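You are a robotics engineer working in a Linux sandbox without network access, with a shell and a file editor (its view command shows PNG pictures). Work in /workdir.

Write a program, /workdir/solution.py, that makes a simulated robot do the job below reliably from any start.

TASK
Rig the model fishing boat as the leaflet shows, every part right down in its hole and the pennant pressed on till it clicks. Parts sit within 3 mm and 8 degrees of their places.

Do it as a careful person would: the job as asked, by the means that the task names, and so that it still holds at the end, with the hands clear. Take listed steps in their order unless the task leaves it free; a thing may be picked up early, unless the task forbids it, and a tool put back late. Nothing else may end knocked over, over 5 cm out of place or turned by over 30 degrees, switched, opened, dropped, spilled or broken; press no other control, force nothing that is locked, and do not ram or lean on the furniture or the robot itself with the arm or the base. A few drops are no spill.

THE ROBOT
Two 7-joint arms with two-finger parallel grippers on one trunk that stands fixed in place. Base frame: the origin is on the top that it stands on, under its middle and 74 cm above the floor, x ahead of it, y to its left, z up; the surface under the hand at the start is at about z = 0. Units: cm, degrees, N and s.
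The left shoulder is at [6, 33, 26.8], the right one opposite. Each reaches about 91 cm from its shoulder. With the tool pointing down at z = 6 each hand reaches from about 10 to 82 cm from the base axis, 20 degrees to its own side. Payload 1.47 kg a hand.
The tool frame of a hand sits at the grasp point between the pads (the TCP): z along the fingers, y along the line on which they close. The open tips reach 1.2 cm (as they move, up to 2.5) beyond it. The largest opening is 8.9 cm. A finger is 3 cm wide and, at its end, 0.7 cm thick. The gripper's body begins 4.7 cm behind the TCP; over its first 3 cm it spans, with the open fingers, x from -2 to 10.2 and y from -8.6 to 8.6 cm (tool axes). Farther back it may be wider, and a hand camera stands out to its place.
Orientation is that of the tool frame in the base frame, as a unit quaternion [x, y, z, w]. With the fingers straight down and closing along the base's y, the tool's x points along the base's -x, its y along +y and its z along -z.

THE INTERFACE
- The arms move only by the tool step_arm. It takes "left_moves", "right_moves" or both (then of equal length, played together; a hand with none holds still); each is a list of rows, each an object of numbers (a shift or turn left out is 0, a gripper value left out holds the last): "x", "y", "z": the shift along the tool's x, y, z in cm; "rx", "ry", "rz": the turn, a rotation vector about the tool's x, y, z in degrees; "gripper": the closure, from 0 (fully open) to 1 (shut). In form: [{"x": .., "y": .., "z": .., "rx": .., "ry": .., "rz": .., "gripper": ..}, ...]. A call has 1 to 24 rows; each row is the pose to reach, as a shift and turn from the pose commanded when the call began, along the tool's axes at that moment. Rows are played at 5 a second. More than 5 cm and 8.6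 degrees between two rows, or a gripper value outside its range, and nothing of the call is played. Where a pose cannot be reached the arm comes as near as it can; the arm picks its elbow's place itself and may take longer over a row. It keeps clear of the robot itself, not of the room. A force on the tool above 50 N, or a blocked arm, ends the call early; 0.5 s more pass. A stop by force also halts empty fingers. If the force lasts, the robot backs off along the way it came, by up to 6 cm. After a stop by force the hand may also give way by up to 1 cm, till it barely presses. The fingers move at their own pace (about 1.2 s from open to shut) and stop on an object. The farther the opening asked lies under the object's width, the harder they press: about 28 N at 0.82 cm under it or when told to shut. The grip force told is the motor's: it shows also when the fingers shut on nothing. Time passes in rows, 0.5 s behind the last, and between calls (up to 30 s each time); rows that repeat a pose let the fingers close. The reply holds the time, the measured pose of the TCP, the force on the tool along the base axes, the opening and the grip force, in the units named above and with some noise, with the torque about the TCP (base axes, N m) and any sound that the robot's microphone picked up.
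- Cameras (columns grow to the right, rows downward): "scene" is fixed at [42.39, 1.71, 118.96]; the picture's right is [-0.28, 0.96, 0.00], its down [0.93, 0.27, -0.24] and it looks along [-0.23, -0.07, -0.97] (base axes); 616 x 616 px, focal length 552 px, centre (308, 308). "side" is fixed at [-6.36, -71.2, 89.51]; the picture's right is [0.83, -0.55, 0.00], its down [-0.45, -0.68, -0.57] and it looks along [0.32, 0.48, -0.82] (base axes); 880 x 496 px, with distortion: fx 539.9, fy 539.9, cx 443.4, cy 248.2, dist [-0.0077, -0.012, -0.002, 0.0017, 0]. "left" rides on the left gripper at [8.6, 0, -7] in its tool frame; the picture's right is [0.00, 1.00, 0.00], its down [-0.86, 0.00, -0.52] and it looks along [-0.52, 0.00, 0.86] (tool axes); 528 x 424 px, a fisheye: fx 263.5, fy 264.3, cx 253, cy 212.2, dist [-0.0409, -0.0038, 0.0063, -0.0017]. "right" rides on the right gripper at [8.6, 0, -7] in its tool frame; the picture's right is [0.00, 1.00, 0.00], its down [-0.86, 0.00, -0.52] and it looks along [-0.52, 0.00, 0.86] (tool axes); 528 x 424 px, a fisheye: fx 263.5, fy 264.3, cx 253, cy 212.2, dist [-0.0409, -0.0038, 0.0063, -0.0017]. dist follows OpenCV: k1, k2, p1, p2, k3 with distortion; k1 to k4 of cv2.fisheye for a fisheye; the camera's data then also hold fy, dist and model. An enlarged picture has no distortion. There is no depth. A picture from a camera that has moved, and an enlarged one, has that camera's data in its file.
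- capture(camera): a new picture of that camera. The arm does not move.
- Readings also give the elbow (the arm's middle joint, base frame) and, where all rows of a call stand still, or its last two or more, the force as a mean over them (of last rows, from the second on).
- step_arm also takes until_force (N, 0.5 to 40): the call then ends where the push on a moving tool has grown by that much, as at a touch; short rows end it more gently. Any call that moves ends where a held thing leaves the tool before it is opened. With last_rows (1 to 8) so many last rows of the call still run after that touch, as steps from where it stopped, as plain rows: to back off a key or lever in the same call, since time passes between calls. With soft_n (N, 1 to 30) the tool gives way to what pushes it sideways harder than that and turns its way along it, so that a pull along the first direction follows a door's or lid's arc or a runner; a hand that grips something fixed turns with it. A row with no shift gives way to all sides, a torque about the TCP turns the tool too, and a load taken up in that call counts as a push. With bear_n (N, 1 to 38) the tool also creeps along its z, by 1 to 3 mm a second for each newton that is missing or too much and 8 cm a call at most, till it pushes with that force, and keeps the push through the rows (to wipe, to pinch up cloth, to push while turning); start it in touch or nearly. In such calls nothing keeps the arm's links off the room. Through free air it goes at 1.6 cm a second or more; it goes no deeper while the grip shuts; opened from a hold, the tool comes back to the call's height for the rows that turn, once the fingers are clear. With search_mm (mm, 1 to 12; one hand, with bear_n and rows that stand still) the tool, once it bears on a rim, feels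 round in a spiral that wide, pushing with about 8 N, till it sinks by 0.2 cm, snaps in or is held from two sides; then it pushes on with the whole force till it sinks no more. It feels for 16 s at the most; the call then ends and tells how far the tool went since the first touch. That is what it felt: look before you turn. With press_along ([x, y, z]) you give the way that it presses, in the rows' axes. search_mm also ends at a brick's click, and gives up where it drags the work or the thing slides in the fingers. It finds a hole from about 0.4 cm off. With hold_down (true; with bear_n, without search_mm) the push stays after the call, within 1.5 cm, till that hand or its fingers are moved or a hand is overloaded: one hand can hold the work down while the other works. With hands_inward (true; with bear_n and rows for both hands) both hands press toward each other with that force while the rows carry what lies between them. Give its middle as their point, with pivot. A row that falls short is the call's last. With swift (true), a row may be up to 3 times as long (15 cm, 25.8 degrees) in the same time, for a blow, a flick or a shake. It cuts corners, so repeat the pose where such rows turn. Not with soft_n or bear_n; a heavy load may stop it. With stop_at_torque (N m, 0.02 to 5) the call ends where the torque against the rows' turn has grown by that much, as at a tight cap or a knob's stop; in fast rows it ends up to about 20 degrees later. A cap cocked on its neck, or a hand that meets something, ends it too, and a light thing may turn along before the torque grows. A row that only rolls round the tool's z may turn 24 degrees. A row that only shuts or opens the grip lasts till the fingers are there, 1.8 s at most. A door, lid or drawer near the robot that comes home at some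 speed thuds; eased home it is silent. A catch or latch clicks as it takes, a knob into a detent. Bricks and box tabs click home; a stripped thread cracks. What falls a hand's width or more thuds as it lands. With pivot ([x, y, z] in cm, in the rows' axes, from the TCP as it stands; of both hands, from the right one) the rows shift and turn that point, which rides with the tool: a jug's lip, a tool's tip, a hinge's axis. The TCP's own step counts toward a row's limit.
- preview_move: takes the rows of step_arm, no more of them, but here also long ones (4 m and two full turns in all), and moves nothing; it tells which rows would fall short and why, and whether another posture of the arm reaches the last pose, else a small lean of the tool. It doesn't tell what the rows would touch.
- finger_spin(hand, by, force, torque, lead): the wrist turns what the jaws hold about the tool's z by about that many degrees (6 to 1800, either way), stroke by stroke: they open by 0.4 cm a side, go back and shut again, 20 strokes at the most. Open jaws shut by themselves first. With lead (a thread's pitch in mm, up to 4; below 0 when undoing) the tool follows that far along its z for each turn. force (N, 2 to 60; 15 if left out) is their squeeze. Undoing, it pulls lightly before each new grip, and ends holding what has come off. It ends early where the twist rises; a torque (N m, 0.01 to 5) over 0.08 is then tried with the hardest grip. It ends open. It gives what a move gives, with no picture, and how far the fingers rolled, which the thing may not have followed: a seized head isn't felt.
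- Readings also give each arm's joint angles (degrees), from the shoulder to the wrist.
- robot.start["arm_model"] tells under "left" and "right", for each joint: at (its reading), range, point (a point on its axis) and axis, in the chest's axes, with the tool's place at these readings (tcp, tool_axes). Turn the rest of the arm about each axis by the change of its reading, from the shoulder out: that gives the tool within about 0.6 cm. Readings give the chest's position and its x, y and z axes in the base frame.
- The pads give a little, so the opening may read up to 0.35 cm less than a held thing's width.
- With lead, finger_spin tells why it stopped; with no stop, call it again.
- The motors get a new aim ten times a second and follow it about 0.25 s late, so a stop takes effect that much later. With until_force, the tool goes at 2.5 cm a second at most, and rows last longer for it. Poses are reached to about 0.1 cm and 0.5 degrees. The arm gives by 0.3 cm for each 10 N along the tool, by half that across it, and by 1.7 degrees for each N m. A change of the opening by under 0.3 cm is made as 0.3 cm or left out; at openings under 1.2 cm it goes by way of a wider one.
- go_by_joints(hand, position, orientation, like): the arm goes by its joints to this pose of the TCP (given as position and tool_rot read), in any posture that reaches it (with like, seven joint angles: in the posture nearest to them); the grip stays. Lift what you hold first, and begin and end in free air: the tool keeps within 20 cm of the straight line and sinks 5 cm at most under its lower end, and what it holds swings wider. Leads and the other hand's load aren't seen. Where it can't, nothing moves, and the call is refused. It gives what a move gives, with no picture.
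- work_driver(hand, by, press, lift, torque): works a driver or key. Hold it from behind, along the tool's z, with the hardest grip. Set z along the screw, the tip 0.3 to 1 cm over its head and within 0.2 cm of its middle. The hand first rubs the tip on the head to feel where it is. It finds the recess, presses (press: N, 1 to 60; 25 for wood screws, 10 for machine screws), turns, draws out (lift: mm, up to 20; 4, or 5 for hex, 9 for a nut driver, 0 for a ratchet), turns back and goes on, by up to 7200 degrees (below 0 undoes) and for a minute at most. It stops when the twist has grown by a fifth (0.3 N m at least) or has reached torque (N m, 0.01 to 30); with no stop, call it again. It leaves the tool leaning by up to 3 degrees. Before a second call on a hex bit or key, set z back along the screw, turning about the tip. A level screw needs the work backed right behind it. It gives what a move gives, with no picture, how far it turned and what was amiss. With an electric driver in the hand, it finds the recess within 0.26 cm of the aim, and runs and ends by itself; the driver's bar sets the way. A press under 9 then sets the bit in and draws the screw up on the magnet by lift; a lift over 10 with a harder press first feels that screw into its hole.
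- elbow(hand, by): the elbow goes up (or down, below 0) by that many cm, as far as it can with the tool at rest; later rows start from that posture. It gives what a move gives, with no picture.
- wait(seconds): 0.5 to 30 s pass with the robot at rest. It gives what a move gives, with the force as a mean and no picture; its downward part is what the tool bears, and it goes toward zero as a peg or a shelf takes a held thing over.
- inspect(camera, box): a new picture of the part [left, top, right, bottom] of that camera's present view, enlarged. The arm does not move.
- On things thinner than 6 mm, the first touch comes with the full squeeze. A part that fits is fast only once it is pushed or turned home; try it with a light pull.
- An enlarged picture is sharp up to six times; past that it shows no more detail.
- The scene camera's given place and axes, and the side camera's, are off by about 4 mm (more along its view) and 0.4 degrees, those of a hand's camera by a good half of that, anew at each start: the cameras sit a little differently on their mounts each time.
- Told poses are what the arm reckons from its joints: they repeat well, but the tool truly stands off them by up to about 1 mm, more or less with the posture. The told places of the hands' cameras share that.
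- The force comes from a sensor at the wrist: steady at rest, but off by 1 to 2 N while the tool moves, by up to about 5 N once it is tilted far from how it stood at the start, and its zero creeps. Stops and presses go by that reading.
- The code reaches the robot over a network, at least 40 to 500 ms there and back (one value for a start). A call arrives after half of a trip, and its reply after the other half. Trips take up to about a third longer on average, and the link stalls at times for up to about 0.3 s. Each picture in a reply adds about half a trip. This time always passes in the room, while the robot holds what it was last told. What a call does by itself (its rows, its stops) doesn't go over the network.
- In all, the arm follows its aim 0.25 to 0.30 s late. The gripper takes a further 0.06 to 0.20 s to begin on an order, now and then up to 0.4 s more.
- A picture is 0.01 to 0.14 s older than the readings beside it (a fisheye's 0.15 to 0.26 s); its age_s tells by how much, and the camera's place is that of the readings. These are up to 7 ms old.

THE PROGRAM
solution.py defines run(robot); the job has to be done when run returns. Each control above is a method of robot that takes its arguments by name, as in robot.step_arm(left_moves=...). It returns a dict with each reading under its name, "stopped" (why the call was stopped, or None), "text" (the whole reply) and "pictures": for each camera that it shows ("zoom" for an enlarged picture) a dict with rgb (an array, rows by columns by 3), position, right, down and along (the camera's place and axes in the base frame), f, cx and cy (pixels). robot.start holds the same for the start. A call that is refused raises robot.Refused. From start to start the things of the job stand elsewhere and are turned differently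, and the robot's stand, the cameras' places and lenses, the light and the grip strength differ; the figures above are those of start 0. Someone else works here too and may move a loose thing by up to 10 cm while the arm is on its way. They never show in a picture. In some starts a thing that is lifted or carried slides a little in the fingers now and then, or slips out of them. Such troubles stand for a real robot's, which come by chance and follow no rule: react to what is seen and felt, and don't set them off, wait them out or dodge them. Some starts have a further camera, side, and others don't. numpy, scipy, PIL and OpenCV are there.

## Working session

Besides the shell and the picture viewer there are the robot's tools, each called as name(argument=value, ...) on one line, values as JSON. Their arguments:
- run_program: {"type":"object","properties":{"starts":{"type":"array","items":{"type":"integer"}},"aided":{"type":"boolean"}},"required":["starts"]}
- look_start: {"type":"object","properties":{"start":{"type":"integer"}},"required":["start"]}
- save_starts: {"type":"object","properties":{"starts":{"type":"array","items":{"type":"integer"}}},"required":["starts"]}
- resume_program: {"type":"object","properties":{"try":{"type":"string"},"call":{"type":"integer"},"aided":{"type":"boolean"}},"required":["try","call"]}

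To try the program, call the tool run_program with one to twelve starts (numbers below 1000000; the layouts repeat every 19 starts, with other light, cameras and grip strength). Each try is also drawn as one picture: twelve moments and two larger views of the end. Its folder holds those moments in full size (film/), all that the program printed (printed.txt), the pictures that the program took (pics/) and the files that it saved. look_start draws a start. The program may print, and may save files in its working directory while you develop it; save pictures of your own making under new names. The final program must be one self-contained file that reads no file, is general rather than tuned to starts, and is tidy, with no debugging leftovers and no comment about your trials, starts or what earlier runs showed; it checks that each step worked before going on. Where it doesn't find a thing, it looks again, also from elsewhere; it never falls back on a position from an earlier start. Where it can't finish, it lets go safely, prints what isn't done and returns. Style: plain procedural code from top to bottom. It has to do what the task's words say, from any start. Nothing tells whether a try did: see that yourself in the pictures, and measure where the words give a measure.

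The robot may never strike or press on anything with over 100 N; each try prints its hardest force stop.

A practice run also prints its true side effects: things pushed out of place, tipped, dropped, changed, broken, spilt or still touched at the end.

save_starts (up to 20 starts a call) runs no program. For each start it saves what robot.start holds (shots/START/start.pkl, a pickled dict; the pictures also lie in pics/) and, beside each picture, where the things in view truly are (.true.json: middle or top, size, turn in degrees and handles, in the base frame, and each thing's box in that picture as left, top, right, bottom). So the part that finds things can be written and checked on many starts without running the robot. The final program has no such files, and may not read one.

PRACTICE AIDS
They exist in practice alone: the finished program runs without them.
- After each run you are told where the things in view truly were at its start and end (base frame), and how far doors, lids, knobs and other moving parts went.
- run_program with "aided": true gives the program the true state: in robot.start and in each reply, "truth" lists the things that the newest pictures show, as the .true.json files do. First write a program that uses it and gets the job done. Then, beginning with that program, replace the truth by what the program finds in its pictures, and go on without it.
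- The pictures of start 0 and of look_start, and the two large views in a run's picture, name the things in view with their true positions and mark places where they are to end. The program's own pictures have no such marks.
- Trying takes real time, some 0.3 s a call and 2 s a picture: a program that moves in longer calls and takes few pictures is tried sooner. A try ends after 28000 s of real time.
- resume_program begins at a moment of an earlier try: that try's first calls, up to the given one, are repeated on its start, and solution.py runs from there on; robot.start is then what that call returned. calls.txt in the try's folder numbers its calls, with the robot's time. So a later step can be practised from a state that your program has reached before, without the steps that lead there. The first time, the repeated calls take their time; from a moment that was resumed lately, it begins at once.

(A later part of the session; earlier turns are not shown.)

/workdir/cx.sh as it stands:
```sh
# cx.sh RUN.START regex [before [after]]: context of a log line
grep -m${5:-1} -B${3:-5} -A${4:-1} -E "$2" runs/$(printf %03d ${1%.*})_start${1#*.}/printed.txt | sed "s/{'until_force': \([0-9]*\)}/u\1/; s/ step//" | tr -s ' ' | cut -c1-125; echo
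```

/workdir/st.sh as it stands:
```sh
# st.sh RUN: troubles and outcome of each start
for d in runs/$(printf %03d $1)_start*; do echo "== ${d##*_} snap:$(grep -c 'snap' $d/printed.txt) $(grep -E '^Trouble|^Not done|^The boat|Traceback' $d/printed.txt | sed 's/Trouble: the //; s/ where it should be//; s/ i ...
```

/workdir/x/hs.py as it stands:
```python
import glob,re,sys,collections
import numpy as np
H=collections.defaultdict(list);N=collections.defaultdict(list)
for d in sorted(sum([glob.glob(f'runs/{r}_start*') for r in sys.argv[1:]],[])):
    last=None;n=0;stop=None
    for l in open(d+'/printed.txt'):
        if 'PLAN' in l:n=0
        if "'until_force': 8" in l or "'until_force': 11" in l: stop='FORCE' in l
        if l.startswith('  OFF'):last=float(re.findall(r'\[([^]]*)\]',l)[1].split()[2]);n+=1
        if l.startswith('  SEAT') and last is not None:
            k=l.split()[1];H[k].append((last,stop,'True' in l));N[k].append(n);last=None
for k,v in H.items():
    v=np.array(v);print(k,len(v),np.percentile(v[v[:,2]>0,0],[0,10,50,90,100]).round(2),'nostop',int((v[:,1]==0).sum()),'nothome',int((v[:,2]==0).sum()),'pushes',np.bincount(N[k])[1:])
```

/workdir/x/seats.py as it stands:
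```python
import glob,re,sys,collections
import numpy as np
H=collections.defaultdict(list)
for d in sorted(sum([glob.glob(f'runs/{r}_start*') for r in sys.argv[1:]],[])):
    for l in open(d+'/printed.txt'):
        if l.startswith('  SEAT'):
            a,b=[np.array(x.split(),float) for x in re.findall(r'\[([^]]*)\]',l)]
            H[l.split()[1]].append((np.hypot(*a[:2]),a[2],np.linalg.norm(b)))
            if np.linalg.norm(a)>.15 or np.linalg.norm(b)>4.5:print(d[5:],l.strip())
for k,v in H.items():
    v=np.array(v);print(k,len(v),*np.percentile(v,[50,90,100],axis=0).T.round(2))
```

run_program(starts=[88,89,90,91,92,93,94,95,96,97,98,99])

```text
start 88: the program ran to its end; ended at 1101 s after 549 calls; force stops 0; side effects: none; picture: runs/039_start88/film.png
truly, at the start (base frame, cm): model boat hull middle [28.4, 10.3, 4.0], turned -87.0 degrees; red mainsail middle [48.3, 50.7, 11.1], turned -60.0 degrees; white jib middle [43.2, 48.5, 8.8], turned -60.0 degrees; yellow mizzen sail middle [40.0, 43.1, 8.2], turned -60.0 degrees; fishing pole middle [30.6, 48.4, 9.8], turned -60.0 degrees; fishing pole middle [35.4, 51.1, 9.8], turned -60.0 degrees; deckhouse middle [16.2, -23.1, 1.9], turned 88.0 degrees; hatch cover middle [40.5, 4.0, 1.2], turned -47.0 degrees; windlass middle [43.0, -1.8, 1.6], turned 36.0 degrees; little cask middle [17.2, -8.3, 1.8], turned 17.0 degrees; rudder middle [35.9, 39.2, 5.1], turned -60.0 degrees; tiller middle [27.0, -15.4, 3.1], turned -99.0 degrees; blue pennant middle [25.8, -22.3, 3.4], turned -99.0 degrees; fittings rack middle [33.3, -19.9, 1.7], turned -99.0 degrees; leaflet middle [58.0, 2.3, 13.3], turned -87.0 degrees; brown gift bottle middle [39.0, -39.5, 8.3], turned -76.0 degrees
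truly, at the end (base frame, cm): model boat hull middle [28.3, 10.2, 4.0], turned -87.0 degrees; red mainsail middle [28.1, 12.9, 16.7], turned -87.0 degrees; white jib middle [29.0, -3.0, 14.4], turned -87.0 degrees; yellow mizzen sail middle [27.5, 24.9, 13.8], turned -87.0 degrees; fishing pole middle [24.6, 6.6, 15.4], turned 33.0 degrees; fishing pole middle [32.3, 6.9, 15.4], turned -146.0 degrees; deckhouse middle [27.9, 17.3, 8.7], turned -87.0 degrees; hatch cover middle [28.2, 12.0, 8.2], turned -87.0 degrees; windlass middle [28.6, 2.3, 8.4], turned 93.0 degrees; little cask middle [24.2, 13.9, 8.6], turned -65.0 degrees; rudder middle [27.4, 27.5, 6.0], turned -87.0 degrees; tiller middle [27.6, 25.7, 9.9], turned -87.0 degrees; blue pennant middle [28.3, 8.9, 27.4], turned -89.0 degrees; bottle carrier middle [26.0, -67.0, 11.2], turned -90.0 degrees; short divider middle [35.4, -92.5, 3.6], turned -90.0 degrees

start 89: the program ran to its end; ended at 827 s after 425 calls; force stops 0; side effects: none; picture: runs/039_start89/film.png
truly, at the start (base frame, cm): model boat hull middle [22.8, 21.1, 4.0], turned -179.0 degrees; red mainsail middle [31.3, 61.9, 11.1], turned -52.0 degrees; white jib middle [26.6, 59.0, 8.8], turned -52.0 degrees; yellow mizzen sail middle [24.2, 53.2, 8.2], turned -52.0 degrees; fishing pole middle [14.1, 57.1, 9.8], turned -52.0 degrees; fishing pole middle [18.4, 60.5, 9.8], turned -52.0 degrees; deckhouse middle [46.0, 16.3, 1.9], turned -90.0 degrees; hatch cover middle [18.0, -10.6, 1.2], turned -170.0 degrees; windlass middle [39.9, 10.3, 1.6], turned -143.0 degrees; little cask middle [28.9, 6.7, 1.8], turned 22.0 degrees; rudder middle [20.6, 48.8, 5.1], turned -52.0 degrees; tiller middle [28.4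, -2.0, 3.1], turned -92.0 degrees; blue pennant middle [28.2, -9.0, 3.4], turned -92.0 degrees; fittings rack middle [35.3, -5.8, 1.7], turned -92.0 degrees; brown gift bottle middle [39.0, -19.5, 8.3], turned -76.0 degrees; brown gift bottle middle [30.5, -19.5, 8.3], turned -88.0 degrees
truly, at the end (base frame, cm): model boat hull middle [22.8, 21.1, 4.0], turned -179.0 degrees; red mainsail middle [25.5, 21.2, 16.7], turned -179.0 degrees; white jib middle [9.5, 20.7, 14.4], turned -179.0 degrees; yellow mizzen sail middle [37.5, 21.4, 13.8], turned -179.0 degrees; fishing pole middle [19.3, 24.8, 15.4], turned 3.0 degrees; fishing pole middle [19.4, 17.2, 15.4], turned -156.0 degrees; deckhouse middle [30.0, 21.2, 8.7], turned -179.0 degrees; hatch cover middle [24.6, 21.1, 8.2], turned 1.0 degrees; windlass middle [14.9, 20.9, 8.4], turned 1.0 degrees; little cask middle [26.7, 25.0, 8.6], turned -61.0 degrees; rudder middle [40.1, 21.5, 6.0], turned -179.0 degrees; tiller middle [38.3, 21.5, 9.9], turned -179.0 degrees; blue pennant middle [21.5, 21.2, 27.5], turned -179.0 degrees; short divider middle [35.4, -72.5, 3.6], turned -90.0 degrees; short divider middle [40.0, -72.5, 3.6], turned -90.0 degrees

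start 90: the program ran to its end; ended at 1251 s after 589 calls; force stops 0; side effects: none; picture: runs/039_start90/film.png
truly, at the start (base frame, cm): model boat hull middle [34.6, 12.4, 4.0], turned 97.0 degrees; red mainsail middle [33.6, 51.1, 11.1], turned -63.0 degrees; white jib middle [28.4, 49.1, 8.8], turned -63.0 degrees; yellow mizzen sail middle [24.9, 43.9, 8.2], turned -63.0 degrees; fishing pole middle [15.8, 49.6, 9.8], turned -63.0 degrees; fishing pole middle [20.6, 52.1, 9.8], turned -63.0 degrees; deckhouse middle [48.7, -17.8, 1.9], turned -76.0 degrees; hatch cover middle [34.6, -12.2, 1.2], turned 73.0 degrees; windlass middle [45.8, -5.5, 1.6], turned 45.0 degrees; little cask middle [16.6, -31.6, 0.9], turned 90.0 degrees; rudder middle [20.6, 40.2, 5.1], turned -63.0 degrees; tiller middle [23.4, -21.7, 3.1], turned -89.0 degrees; blue pennant middle [23.5, -28.6, 3.4], turned -89.0 degrees; fittings rack middle [30.4, -25.0, 1.7], turned -89.0 degrees; brown gift bottle middle [30.5, -39.5, 8.3], turned -88.0 degrees; brown gift bottle middle [39.0, -39.5, 8.3], turned -76.0 degrees
truly, at the end (base frame, cm): model boat hull middle [34.6, 12.4, 4.0], turned 97.0 degrees; red mainsail middle [34.9, 9.8, 16.7], turned 97.0 degrees; white jib middle [33.0, 25.6, 14.4], turned 97.0 degrees; yellow mizzen sail middle [36.3, -2.1, 13.8], turned 97.0 degrees; fishing pole middle [37.9, 16.3, 15.4], turned 6.0 degrees; fishing pole middle [30.4, 15.4, 15.4], turned -82.0 degrees; deckhouse middle [35.4, 5.3, 8.7], turned 97.0 degrees; hatch cover middle [34.8, 10.7, 8.2], turned 97.0 degrees; windlass middle [33.6, 20.2, 8.4], turned -84.0 degrees; little cask middle [38.9, 9.0, 8.6], turned 175.0 degrees; rudder middle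 [36.6, -4.7, 6.0], turned 97.0 degrees; tiller middle [36.4, -3.0, 9.9], turned 97.0 degrees; blue pennant middle [34.5, 13.8, 27.4], turned 96.0 degrees; bottle carrier middle [26.0, -67.0, 11.2], turned -90.0 degrees; short divider middle [35.4, -92.5, 3.6], turned -90.0 degrees

start 91: the program ran to its end; ended at 982 s after 571 calls; force stops 0; side effects: none; picture: runs/039_start91/film.png
truly, at the start (base frame, cm): model boat hull middle [22.9, 19.8, 4.0], turned -97.0 degrees; red mainsail middle [46.7, 60.4, 11.1], turned -71.0 degrees; white jib middle [41.2, 59.2, 8.8], turned -71.0 degrees; yellow mizzen sail middle [37.0, 54.5, 8.2], turned -71.0 degrees; fishing pole middle [28.8, 61.5, 9.8], turned -71.0 degrees; fishing pole middle [34.0, 63.3, 9.8], turned -71.0 degrees; deckhouse middle [44.3, -0.2, 1.9], turned 177.0 degrees; hatch cover middle [31.0, -1.5, 1.2], turned -174.0 degrees; windlass middle [39.8, 14.8, 1.6], turned 180.0 degrees; little cask middle [41.9, -4.6, 1.8], turned 179.0 degrees; rudder middle [32.2, 51.5, 5.1], turned -71.0 degrees; tiller middle [14.5, -9.7, 3.1], turned -101.0 degrees; blue pennant middle [13.1, -16.5, 3.4], turned -101.0 degrees; leaflet middle [59.9, 20.7, 13.3], turned -89.0 degrees; sail rack middle [38.3, 58.4, 1.2], turned -71.0 degrees; brown gift bottle middle [39.0, -29.5, 8.3], turned -76.0 degrees
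truly, at the end (base frame, cm): model boat hull middle [23.0, 19.8, 4.0], turned -97.0 degrees; red mainsail middle [23.3, 22.4, 16.7], turned -97.0 degrees; white jib middle [21.4, 6.6, 14.4], turned -97.0 degrees; yellow mizzen sail middle [24.7, 34.3, 13.8], turned -97.0 degrees; fishing pole middle [18.8, 16.7, 15.4], turned 172.0 degrees; fishing pole middle [26.3, 15.8, 15.4], turned -8.0 degrees; deckhouse middle [23.8, 26.8, 8.7], turned -97.0 degrees; hatch cover middle [23.1, 21.5, 8.2], turned -96.0 degrees; windlass middle [22.0, 11.9, 8.4], turned 83.0 degrees; little cask middle [19.6, 24.1, 8.6], turned 23.0 degrees; rudder middle [25.0, 36.9, 6.0], turned -97.0 degrees; tiller middle [24.8, 35.1, 9.9], turned -97.0 degrees; blue pennant middle [22.8, 18.4, 27.4], turned -97.0 degrees; short divider middle [35.4, -82.5, 3.6], turned -90.0 degrees; short divider middle [40.0, -82.5, 3.6], turned -90.0 degrees; bottle carrier middle [26.0, -57.0, 11.2], turned -90.0 degrees

start 92: the program ran to its end; ended at 822 s after 433 calls; force stops 0; side effects: none; picture: runs/039_start92/film.png
truly, at the start (base frame, cm): model boat hull middle [30.7, 5.6, 4.0], turned 85.0 degrees; red mainsail middle [42.2, 38.1, 11.1], turned -120.0 degrees; white jib middle [37.7, 41.4, 8.8], turned -120.0 degrees; yellow mizzen sail middle [31.4, 41.6, 8.2], turned -120.0 degrees; fishing pole middle [31.4, 52.4, 9.8], turned -120.0 degrees; fishing pole middle [36.1, 49.6, 9.8], turned -120.0 degrees; deckhouse middle [15.4, -22.1, 1.9], turned 11.0 degrees; hatch cover middle [46.7, -33.9, 1.2], turned 101.0 degrees; windlass middle [41.1, 11.0, 1.6], turned 103.0 degrees; little cask middle [45.2, -14.4, 1.8], turned -138.0 degrees; rudder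 middle [26.1, 43.2, 5.1], turned -120.0 degrees; tiller middle [24.1, -20.9, 3.1], turned -86.0 degrees; blue pennant middle [24.6, -27.8, 3.4], turned -86.0 degrees; brown gift bottle middle [39.0, -39.5, 8.3], turned -76.0 degrees; brown gift bottle middle [30.5, -39.5, 8.3], turned -88.0 degrees; fittings rack middle [31.3, -23.9, 1.7], turned -86.0 degrees
truly, at the end (base frame, cm): model boat hull middle [30.7, 5.6, 4.0], turned 85.0 degrees; red mainsail middle [30.6, 2.9, 16.7], turned 85.0 degrees; white jib middle [31.8, 18.8, 14.4], turned 85.0 degrees; yellow mizzen sail middle [29.4, -9.0, 13.8], turned 85.0 degrees; fishing pole middle [34.8, 8.7, 15.4], turned -161.0 degrees; fishing pole middle [27.2, 9.4, 15.4], turned -3.0 degrees; deckhouse middle [30.0, -1.5, 8.7], turned 85.0 degrees; hatch cover middle [30.5, 3.9, 8.2], turned -95.0 degrees; windlass middle [31.4, 13.5, 8.4], turned -95.0 degrees; little cask middle [34.2, 1.4, 8.6], turned 156.0 degrees; rudder middle [29.2, -11.6, 6.0], turned 85.0 degrees; tiller middle [29.3, -9.9, 9.9], turned 85.0 degrees; blue pennant middle [31.0, 6.9, 27.4], turned 85.0 degrees; bottle carrier middle [26.0, -67.0, 11.2], turned -90.0 degrees; short divider middle [35.4, -92.5, 3.6], turned -90.0 degrees

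start 93: the program ran to its end; ended at 913 s after 480 calls; force stops 0; side effects: none; picture: runs/039_start93/film.png
truly, at the start (base frame, cm): model boat hull middle [18.2, 13.6, 4.0], turned 172.0 degrees; red mainsail middle [44.5, 41.8, 11.1], turned -107.0 degrees; white jib middle [39.4, 44.1, 8.8], turned -107.0 degrees; yellow mizzen sail middle [33.2, 42.8, 8.2], turned -107.0 degrees; fishing pole middle [30.7, 53.2, 9.8], turned -107.0 degrees; fishing pole middle [35.9, 51.6, 9.8], turned -107.0 degrees; deckhouse middle [19.1, -21.9, 1.9], turned 81.0 degrees; hatch cover middle [16.6, -1.2, 1.2], turned 70.0 degrees; windlass middle [14.8, -13.4, 1.6], turned 34.0 degrees; little cask middle [35.3, -22.4, 1.8], turned 150.0 degrees; rudder middle [27.6, 43.2, 5.1], turned -107.0 degrees; tiller middle [30.5, -3.9, 3.1], turned -88.0 degrees; blue pennant middle [30.7, -10.8, 3.4], turned -88.0 degrees; fittings rack middle [37.6, -7.0, 1.7], turned -88.0 degrees; brown gift bottle middle [39.0, -29.5, 8.3], turned -76.0 degrees; brown gift bottle middle [30.5, -29.5, 8.3], turned -88.0 degrees
truly, at the end (base frame, cm): model boat hull middle [18.2, 13.6, 4.0], turned 172.0 degrees; red mainsail middle [20.8, 13.3, 16.7], turned 172.0 degrees; white jib middle [5.0, 15.4, 14.4], turned 172.0 degrees; yellow mizzen sail middle [32.7, 11.6, 13.8], turned 172.0 degrees; fishing pole middle [15.3, 17.9, 15.4], turned -153.0 degrees; fishing pole middle [14.2, 10.3, 15.4], turned 54.0 degrees; deckhouse middle [25.2, 12.6, 8.7], turned 172.0 degrees; hatch cover middle [19.9, 13.3, 8.2], turned -8.0 degrees; windlass middle [10.4, 14.7, 8.4], turned 172.0 degrees; little cask middle [22.6, 16.9, 8.6], turned 138.0 degrees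; rudder middle [35.3, 11.2, 6.0], turned 172.0 degrees; tiller middle [33.6, 11.5, 9.9], turned 172.0 degrees; blue pennant middle [16.9, 13.9, 27.4], turned 172.0 degrees; short divider middle [35.4, -82.5, 3.6], turned -90.0 degrees; short divider middle [40.0, -82.5, 3.6], turned -90.0 degrees; bottle carrier middle [26.0, -57.0, 11.2], turned -90.0 degrees

start 94: the program ran to its end; ended at 1091 s after 581 calls; force stops 0; side effects: none; picture: runs/039_start94/film.png
truly, at the start (base frame, cm): model boat hull middle [27.7, 8.8, 4.0], turned -81.0 degrees; red mainsail middle [41.7, 44.9, 11.1], turned -73.0 degrees; white jib middle [36.3, 43.9, 8.8], turned -73.0 degrees; yellow mizzen sail middle [31.9, 39.3, 8.2], turned -73.0 degrees; fishing pole middle [23.9, 46.6, 9.8], turned -73.0 degrees; fishing pole middle [29.2, 48.2, 9.8], turned -73.0 degrees; deckhouse middle [41.4, -23.4, 1.9], turned -116.0 degrees; hatch cover middle [39.4, -34.3, 1.2], turned 176.0 degrees; windlass middle [11.8, -18.5, 1.6], turned 135.0 degrees; little cask middle [12.9, -7.6, 1.8], turned -93.0 degrees; rudder middle [27.0, 36.5, 5.1], turned -73.0 degrees; tiller middle [19.9, -25.1, 3.1], turned -90.0 degrees; blue pennant middle [19.8, -32.1, 3.4], turned -90.0 degrees; leaflet middle [52.1, 2.3, 13.3], turned -92.0 degrees; fittings rack middle [26.9, -28.6, 1.7], turned -90.0 degrees; brown gift bottle middle [34.0, -44.5, 8.3], turned -76.0 degrees
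truly, at the end (base frame, cm): model boat hull middle [27.7, 8.8, 4.0], turned -81.0 degrees; red mainsail middle [27.4, 11.4, 16.7], turned -81.0 degrees; white jib middle [29.9, -4.3, 14.4], turned -81.0 degrees; yellow mizzen sail middle [25.3, 23.3, 13.8], turned -81.0 degrees; fishing pole middle [24.5, 4.8, 15.4], turned -52.0 degrees; fishing pole middle [32.0, 6.0, 15.4], turned -170.0 degrees; deckhouse middle [26.6, 15.8, 8.7], turned 99.0 degrees; hatch cover middle [27.5, 10.5, 8.2], turned -80.0 degrees; windlass middle [29.0, 1.0, 8.4], turned 99.0 degrees; little cask middle [23.3, 12.1, 8.6], turned 155.0 degrees; rudder middle [25.0, 25.8, 6.0], turned -81.0 degrees; tiller middle [25.3, 24.1, 9.9], turned -81.0 degrees; blue pennant middle [28.1, 7.5, 27.4], turned -81.0 degrees; bottle carrier middle [21.0, -72.0, 11.2], turned -90.0 degrees

start 95: the program ran to its end; ended at 418 s after 250 calls; force stops 0; side effects: none; picture: runs/039_start95/film.png
truly, at the start (base frame, cm): model boat hull middle [22.3, -0.1, 4.0], turned 110.0 degrees; red mainsail middle [42.2, 29.9, 11.1], turned -112.0 degrees; white jib middle [37.3, 32.5, 8.8], turned -112.0 degrees; yellow mizzen sail middle [31.1, 31.7, 8.2], turned -112.0 degrees; fishing pole middle [29.4, 42.4, 9.8], turned -112.0 degrees; fishing pole middle [34.5, 40.3, 9.8], turned -112.0 degrees; deckhouse middle [40.3, -17.2, 1.9], turned -31.0 degrees; hatch cover middle [43.7, -27.9, 1.2], turned -31.0 degrees; windlass middle [28.1, -48.1, 1.6], turned 83.0 degrees; little cask middle [18.8, -48.9, 1.8], turned 31.0 degrees; rudder middle [25.5, 32.5, 5.1], turned -112.0 degrees; tiller middle [21.2, -26.4, 3.1], turned -112.0 degrees; blue pennant middle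 [18.6, -32.9, 3.4], turned -112.0 degrees; leaflet middle [60.3, -8.9, 13.3], turned -84.0 degrees; brown gift bottle middle [39.0, -54.5, 8.3], turned -76.0 degrees; brown gift bottle middle [30.5, -54.5, 8.3], turned -88.0 degrees
truly, at the end (base frame, cm): model boat hull middle [22.3, -0.1, 4.0], turned 110.0 degrees; red mainsail middle [42.2, 29.9, 11.1], turned -112.0 degrees; white jib middle [37.3, 32.5, 8.8], turned -112.0 degrees; yellow mizzen sail middle [31.1, 31.7, 8.2], turned -112.0 degrees; fishing pole middle [29.4, 42.4, 9.8], turned -112.0 degrees; fishing pole middle [34.5, 40.3, 9.8], turned -112.0 degrees; deckhouse middle [24.7, -6.8, 8.7], turned 110.0 degrees; hatch cover middle [22.9, -1.7, 8.2], turned 109.0 degrees; windlass middle [28.1, -48.1, 1.6], turned 83.0 degrees; little cask middle [47.9, -42.1, 1.8], turned -149.0 degrees; rudder middle [28.1, -16.3, 6.0], turned 110.0 degrees; tiller middle [27.5, -14.6, 9.9], turned 110.0 degrees; blue pennant middle [18.6, -32.9, 3.4], turned -112.0 degrees; bottle carrier middle [26.0, -82.0, 11.2], turned -90.0 degrees; yellow gift bottle middle [22.0, -63.3, 8.3], turned -100.0 degrees; yellow gift bottle middle [30.5, -63.3, 8.3], turned -88.0 degrees

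start 96: the program ran to its end; ended at 1142 s after 617 calls; force stops 0; side effects: none; picture: runs/039_start96/film.png
truly, at the start (base frame, cm): model boat hull middle [29.8, 26.9, 4.0], turned 16.0 degrees; red mainsail middle [30.8, 52.1, 11.1], turned -126.0 degrees; white jib middle [26.7, 55.9, 8.8], turned -126.0 degrees; yellow mizzen sail middle [20.4, 56.6, 8.2], turned -126.0 degrees; fishing pole middle [21.4, 67.4, 9.8], turned -126.0 degrees; fishing pole middle [25.9, 64.1, 9.8], turned -126.0 degrees; deckhouse middle [43.7, 9.5, 1.7], turned 140.0 degrees; hatch cover middle [39.9, 12.3, 1.2], turned 12.0 degrees; windlass middle [45.5, -12.2, 1.6], turned 41.0 degrees; little cask middle [18.1, -15.6, 1.8], turned -63.0 degrees; rudder middle [15.2, 58.8, 5.1], turned -126.0 degrees; tiller middle [30.5, 2.3, 3.1], turned -88.0 degrees; blue pennant middle [30.7, -4.7, 3.4], turned -88.0 degrees; fittings rack middle [37.6, -1.0, 1.7], turned -88.0 degrees; leaflet middle [63.6, 22.2, 13.3], turned -91.0 degrees; sail rack middle [24.4, 57.8, 1.2], turned -126.0 degrees
truly, at the end (base frame, cm): model boat hull middle [29.8, 27.0, 4.0], turned 17.0 degrees; red mainsail middle [27.2, 26.3, 16.7], turned 17.0 degrees; white jib middle [42.5, 30.8, 14.4], turned 17.0 degrees; yellow mizzen sail middle [15.7, 22.8, 13.8], turned 17.0 degrees; fishing pole middle [34.2, 24.3, 15.4], turned 166.0 degrees; fishing pole middle [32.0, 31.7, 15.4], turned 13.0 degrees; deckhouse middle [23.0, 25.0, 8.7], turned -163.0 degrees; hatch cover middle [28.1, 26.5, 8.2], turned -163.0 degrees; windlass middle [37.3, 29.3, 8.4], turned 17.0 degrees; little cask middle [27.2, 22.1, 8.6], turned 133.0 degrees; rudder middle [13.2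, 22.1, 6.0], turned 17.0 degrees; tiller middle [14.9, 22.6, 9.9], turned 17.0 degrees; blue pennant middle [31.0, 27.5, 27.4], turned 17.0 degrees; short divider middle [35.4, -82.5, 3.6], turned -90.0 degrees; short divider middle [40.0, -82.5, 3.6], turned -90.0 degrees; bottle carrier middle [26.0, -57.0, 11.2], turned -90.0 degrees

start 97: the program ran to its end; ended at 1414 s after 576 calls; force stops 0; side effects: none; picture: runs/039_start97/film.png
truly, at the start (base frame, cm): model boat hull middle [23.7, -11.2, 4.0], turned 117.0 degrees; red mainsail middle [35.8, 22.7, 11.1], turned -87.0 degrees; white jib middle [30.2, 23.0, 8.8], turned -87.0 degrees; yellow mizzen sail middle [24.9, 19.6, 8.2], turned -87.0 degrees; fishing pole middle [18.9, 28.6, 9.8], turned -87.0 degrees; fishing pole middle [24.4, 28.9, 9.8], turned -87.0 degrees; deckhouse middle [30.3, -36.2, 1.9], turned -170.0 degrees; hatch cover middle [42.9, -29.3, 1.2], turned -129.0 degrees; windlass middle [28.8, -58.5, 1.6], turned -75.0 degrees; little cask middle [46.9, -53.0, 1.8], turned -158.0 degrees; rudder middle [19.5, 18.0, 5.1], turned -87.0 degrees; tiller middle [23.7, -47.5, 3.1], turned -83.0 degrees; blue pennant middle [24.5, -54.5, 3.4], turned -83.0 degrees; brown gift bottle middle [39.0, -64.5, 8.3], turned -76.0 degrees; brown gift bottle middle [30.5, -64.5, 8.3], turned -88.0 degrees; leaflet middle [63.1, -11.8, 13.3], turned -90.0 degrees
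truly, at the end (base frame, cm): model boat hull middle [23.8, -11.2, 4.0], turned 117.0 degrees; red mainsail middle [25.1, -13.5, 16.7], turned 117.0 degrees; white jib middle [17.7, 0.6, 14.4], turned 118.0 degrees; yellow mizzen sail middle [30.5, -24.1, 13.8], turned 117.0 degrees; fishing pole middle [25.5, -6.3, 15.4], turned -29.0 degrees; fishing pole middle [18.8, -9.8, 15.4], turned -33.0 degrees; deckhouse middle [27.0, -17.5, 8.7], turned 117.0 degrees; hatch cover middle [24.6, -12.7, 8.2], turned 117.0 degrees; windlass middle [20.1, -4.1, 8.4], turned 118.0 degrees; little cask middle [29.0, -12.8, 8.6], turned -114.0 degrees; rudder middle [31.7, -26.5, 6.0], turned 117.0 degrees; tiller middle [30.9, -24.9, 9.9], turned 117.0 degrees; blue pennant middle [23.4, -9.8, 27.4], turned 118.0 degrees; yellow gift bottle middle [22.0, -73.3, 8.3], turned -100.0 degrees; yellow gift bottle middle [30.5, -73.3, 8.3], turned -88.0 degrees; brown gift bottle middle [22.0, -64.5, 8.3], turned -100.0 degrees

start 98: the program ran to its end; ended at 874 s after 447 calls; force stops 0; side effects: none; picture: runs/039_start98/film.png
truly, at the start (base frame, cm): model boat hull middle [16.4, 2.5, 4.0], turned -74.0 degrees; red mainsail middle [47.1, 36.6, 11.1], turned -89.0 degrees; white jib middle [41.6, 37.1, 8.8], turned -89.0 degrees; yellow mizzen sail middle [36.1, 34.0, 8.2], turned -89.0 degrees; fishing pole middle [30.5, 43.1, 9.8], turned -89.0 degrees; fishing pole middle [36.0, 43.2, 9.8], turned -89.0 degrees; deckhouse middle [43.1, 2.1, 1.9], turned 58.0 degrees; hatch cover middle [34.0, -9.1, 1.2], turned -126.0 degrees; windlass middle [18.2, -26.1, 1.6], turned 168.0 degrees; little cask middle [31.3, -22.7, 1.8], turned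 124.0 degrees; rudder middle [30.7, 32.6, 5.1], turned -89.0 degrees; tiller middle [26.6, -30.7, 3.1], turned -88.0 degrees; blue pennant middle [26.7, -37.7, 3.4], turned -88.0 degrees; leaflet middle [58.9, 3.9, 13.3], turned -95.0 degrees; fittings rack middle [33.6, -34.0, 1.7], turned -88.0 degrees; brown gift bottle middle [39.0, -49.5, 8.3], turned -76.0 degrees
truly, at the end (base frame, cm): model boat hull middle [16.3, 2.6, 4.0], turned -74.0 degrees; red mainsail middle [15.6, 5.1, 16.7], turned -74.0 degrees; white jib middle [20.0, -10.2, 14.4], turned -74.0 degrees; yellow mizzen sail middle [12.3, 16.7, 13.8], turned -74.0 degrees; fishing pole middle [13.6, -1.8, 15.4], turned 106.0 degrees; fishing pole middle [20.9, 0.3, 15.4], turned -14.0 degrees; deckhouse middle [14.4, 9.4, 8.7], turned 106.0 degrees; hatch cover middle [15.9, 4.2, 8.2], turned 105.0 degrees; windlass middle [18.5, -5.0, 8.4], turned 106.0 degrees; little cask middle [11.5, 5.2, 8.6], turned 54.0 degrees; rudder middle [11.6, 19.2, 6.0], turned -74.0 degrees; tiller middle [12.1, 17.5, 9.9], turned -74.0 degrees; blue pennant middle [16.8, 1.3, 27.4], turned -75.0 degrees; bottle carrier middle [26.0, -77.0, 11.2], turned -90.0 degrees; yellow gift bottle middle [22.0, -58.3, 8.3], turned -100.0 degrees; yellow gift bottle middle [30.5, -58.3, 8.3], turned -88.0 degrees

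start 99: the program ran to its end; ended at 915 s after 504 calls; force stops 0; side effects: none; picture: runs/039_start99/film.png
truly, at the start (base frame, cm): model boat hull middle [31.3, 1.4, 4.0], turned 95.0 degrees; red mainsail middle [37.7, 30.3, 11.1], turned -124.0 degrees; white jib middle [33.5, 34.0, 8.8], turned -124.0 degrees; yellow mizzen sail middle [27.2, 34.6, 8.2], turned -124.0 degrees; fishing pole middle [27.9, 45.3, 9.8], turned -124.0 degrees; fishing pole middle [32.5, 42.2, 9.8], turned -124.0 degrees; deckhouse middle [40.3, -18.7, 1.9], turned 13.0 degrees; hatch cover middle [49.5, -28.1, 1.2], turned -20.0 degrees; windlass middle [18.4, -38.8, 1.6], turned -35.0 degrees; little cask middle [47.3, -42.9, 1.8], turned 36.0 degrees; rudder middle [21.9, 36.6, 5.1], turned -124.0 degrees; tiller middle [26.5, -29.3, 3.1], turned -86.0 degrees; blue pennant middle [27.0, -36.3, 3.4], turned -86.0 degrees; fittings rack middle [33.7, -32.3, 1.7], turned -86.0 degrees; brown gift bottle middle [39.0, -49.5, 8.3], turned -76.0 degrees; brown gift bottle middle [30.5, -49.5, 8.3], turned -88.0 degrees
truly, at the end (base frame, cm): model boat hull middle [31.3, 1.4, 4.0], turned 95.0 degrees; red mainsail middle [31.5, -1.2, 16.7], turned 95.0 degrees; white jib middle [30.2, 14.7, 14.4], turned 95.0 degrees; yellow mizzen sail middle [32.6, -13.2, 13.8], turned 95.0 degrees; fishing pole middle [34.8, 5.2, 15.4], turned 156.0 degrees; fishing pole middle [27.2, 4.6, 15.4], turned -115.0 degrees; deckhouse middle [31.9, -5.7, 8.7], turned 95.0 degrees; hatch cover middle [31.4, -0.3, 8.2], turned 94.0 degrees; windlass middle [30.7, 9.2, 8.4], turned 95.0 degrees; little cask middle [35.5, -2.2, 8.6], turned -38.0 degrees; rudder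 middle [32.7, -15.8, 6.0], turned 95.0 degrees; tiller middle [32.6, -14.0, 9.9], turned 95.0 degrees; blue pennant middle [31.2, 2.7, 27.4], turned 95.0 degrees; bottle carrier middle [26.0, -77.0, 11.2], turned -90.0 degrees; yellow gift bottle middle [22.0, -58.3, 8.3], turned -100.0 degrees; yellow gift bottle middle [30.5, -58.3, 8.3], turned -88.0 degrees
```

```bash
cd /workdir; sh st.sh 39 700; python3 x/hs.py 039 | sed 's/\[.*pushes//'; python3 x/seats.py 039 | grep -E "SEAT|pennant"
```

```text
== start88 snap:1 tiller is not. mainsail has slid. The boat is rigged. 
== start89 snap:1 deckhouse has slid. The boat is rigged. 
== start90 snap:1 tiller is not. fingers have not got the cask. The boat is rigged. 
== start91 snap:1 deckhouse has slid. mizzen has slid. The boat is rigged. 
== start92 snap:1 The boat is rigged. 
== start93 snap:1 pennant has slid. The boat is rigged. 
== start94 snap:1 mainsail has slid. pennant has slid. The boat is rigged. 
== start95 snap:0 5 right arm finds no way. cask would not go in. Not done: cask, windlass, mizzen, mainsail, jib, pole 1, pole 2, pennant. 
== start96 snap:1 left hand has met something. windlass has slid. The boat is rigged. 
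== start97 snap:1 cask has slipped out. windlass has slipped out. The boat is rigged. 
== start98 snap:1 3 left arm finds no way. The boat is rigged. 
== start99 snap:1 The boat is rigged. 
rudder 12  [11  1]
tiller 12  [12]
deckhouse 12  [7 2 0 1 0 1 0 0 0 0 0 0 0 0 0 0 0 1]
hatch 12  [4 3 0 1 0 3 0 0 0 1]
cask 11  [6 1 3 0 0 1]
windlass 11  [6 2 0 2 0 1]
mizzen 11  [9 2]
mainsail 11  [9 2]
jib 11  [11]
pole 22  [20  2]
pennant 11  [6 3 1 0 0 1]
039_start88 SEAT pennant True [ 0.03 -0.02  0.22] [-0.   0.4 -1.4]
039_start88 SEAT pennant True [-0.2  -0.    0.11] [-0.2 -1.5 -0.4]
039_start91 SEAT pennant True [ 0.03 -0.01  0.22] [-0.1  0.4 -0.2]
039_start92 SEAT pennant True [-0.06  0.    0.21] [ 0.1 -0.2  0.3]
039_start92 SEAT pennant True [-0.21  0.    0.11] [ 0.5 -1.4  0. ]
039_start93 SEAT pennant True [0.01 0.04 0.21] [-0.6 -0.5  0.2]
039_start93 SEAT pennant True [-0.2  -0.01  0.1 ] [ 0.  -1.6  0.2]
039_start94 SEAT pennant True [ 0.08 -0.03  0.19] [ 0.9  1.1 -0.4]
039_start96 SEAT pole 2 True [-0.05  0.14 -0.24] [-0.1 -0.   0.2]
039_start96 SEAT pennant True [-0.05  0.01  0.23] [-0.  1.  1.]
039_start96 SEAT pennant True [-0.22 -0.01  0.14] [ 0.4 -1.4  0.7]
039_start98 SEAT pennant True [-0.03 -0.02  0.23] [-0.3  0.3 -0.1]
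039_start98 SEAT pennant True [-0.21 -0.01  0.1 ] [-0.6 -2.1 -0.6]
039_start99 SEAT pennant True [-0.02  0.02  0.19] [-0.3  0.4  0.7]
pennant 21 [0.05 0.21 0.22] [0.11 0.22 0.23] [0.86 1.61 2.26]
```

```bash
cd /workdir && ls && ls runs | tail -15 && sh cx.sh 39.95 "finds no way" 12 3 | cut -c1-260 | head -80
```

```text
bm.py
bu.py
cx.sh
dev.py
ed.py
fm.py
fv.py
fz.py
lg.py
mk.sh
mon.py
pics
rs.py
runs
shots
sim.py
sm.py
sm.sh
solution.py
sq.sh
src
ss.sh
st.sh
start0
sv.py
t.py
t2.py
tp.py
tr.py
two.sh
v
x
039_start91
039_start92
039_start93
039_start94
039_start95
039_start96
039_start97
039_start98
039_start99
sim14
sim3
sim4
sim5
sim7
sim8
 REFUSED go_by_joints it found no way ther right [144.0, -41.0, -66.0, 112.0, 126.0, -52.0, -79.0] [82.0, -30.0, -17.0, 125.0
 #179 t355 go_b r [34.22, -0.55, 28.0] F[0.4, -0.6, 0.3] w1.88 
 #180 t357 go_b r [40.39, 5.13, 52.82] F[0.4, -0.3, 0.3] w1.88 
 REFUSED go_by_joints it found no way ther right [105.0, -36.0, -33.0, 125.0, 86.0, -19.0, -43.0] [72.0, -29.0, -8.0, 130.0, 
 REFUSED go_by_joints it found no way ther right [105.0, -36.0, -33.0, 125.0, 86.0, -19.0, -43.0] [63.0, -27.0, -1.0, 132.0, 
 REFUSED go_by_joints it found no way ther right [105.0, -36.0, -33.0, 125.0, 86.0, -19.0, -43.0] [64.0, -27.0, -2.0, 131.0, 
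 REFUSED go_by_joints it found no way ther right [105.0, -36.0, -33.0, 125.0, 86.0, -19.0, -43.0] [72.0, -30.0, -8.0, 131.0, 
 REFUSED go_by_joints it found no way ther right [105.0, -36.0, -33.0, 125.0, 86.0, -19.0, -43.0] [65.0, -28.0, -3.0, 131.0, 
 REFUSED go_by_joints it found no way ther right [105.0, -36.0, -33.0, 125.0, 86.0, -19.0, -43.0] [72.0, -29.0, -7.0, 130.0, 
 #187 t359 go_b r [39.57, 5.01, 52.58] F[0.6, -0.3, 0.3] w1.88 
 REFUSED go_by_joints it found no way ther right [100.0, -34.0, -29.0, 126.0, 91.0, -17.0, -45.0] [63.0, -27.0, -0.0, 132.0, 
 REFUSED go_by_joints it found no way ther right [100.0, -34.0, -29.0, 126.0, 91.0, -17.0, -45.0] [61.0, -27.0, 1.0, 132.0, 5
Trouble: the right arm finds no way.
> insert right [574s]
 REFUSED go_by_joints it found no way ther right [100.0, -34.0, -29.0, 126.0, 91.0, -17.0, -45.0] [62.0, -27.0, 0.0, 131.0, 5
 REFUSED go_by_joints it found no way ther right [100.0, -34.0, -29.0, 126.0, 91.0, -17.0, -45.0] [55.0, -26.0, 5.0, 132.0, 4
```

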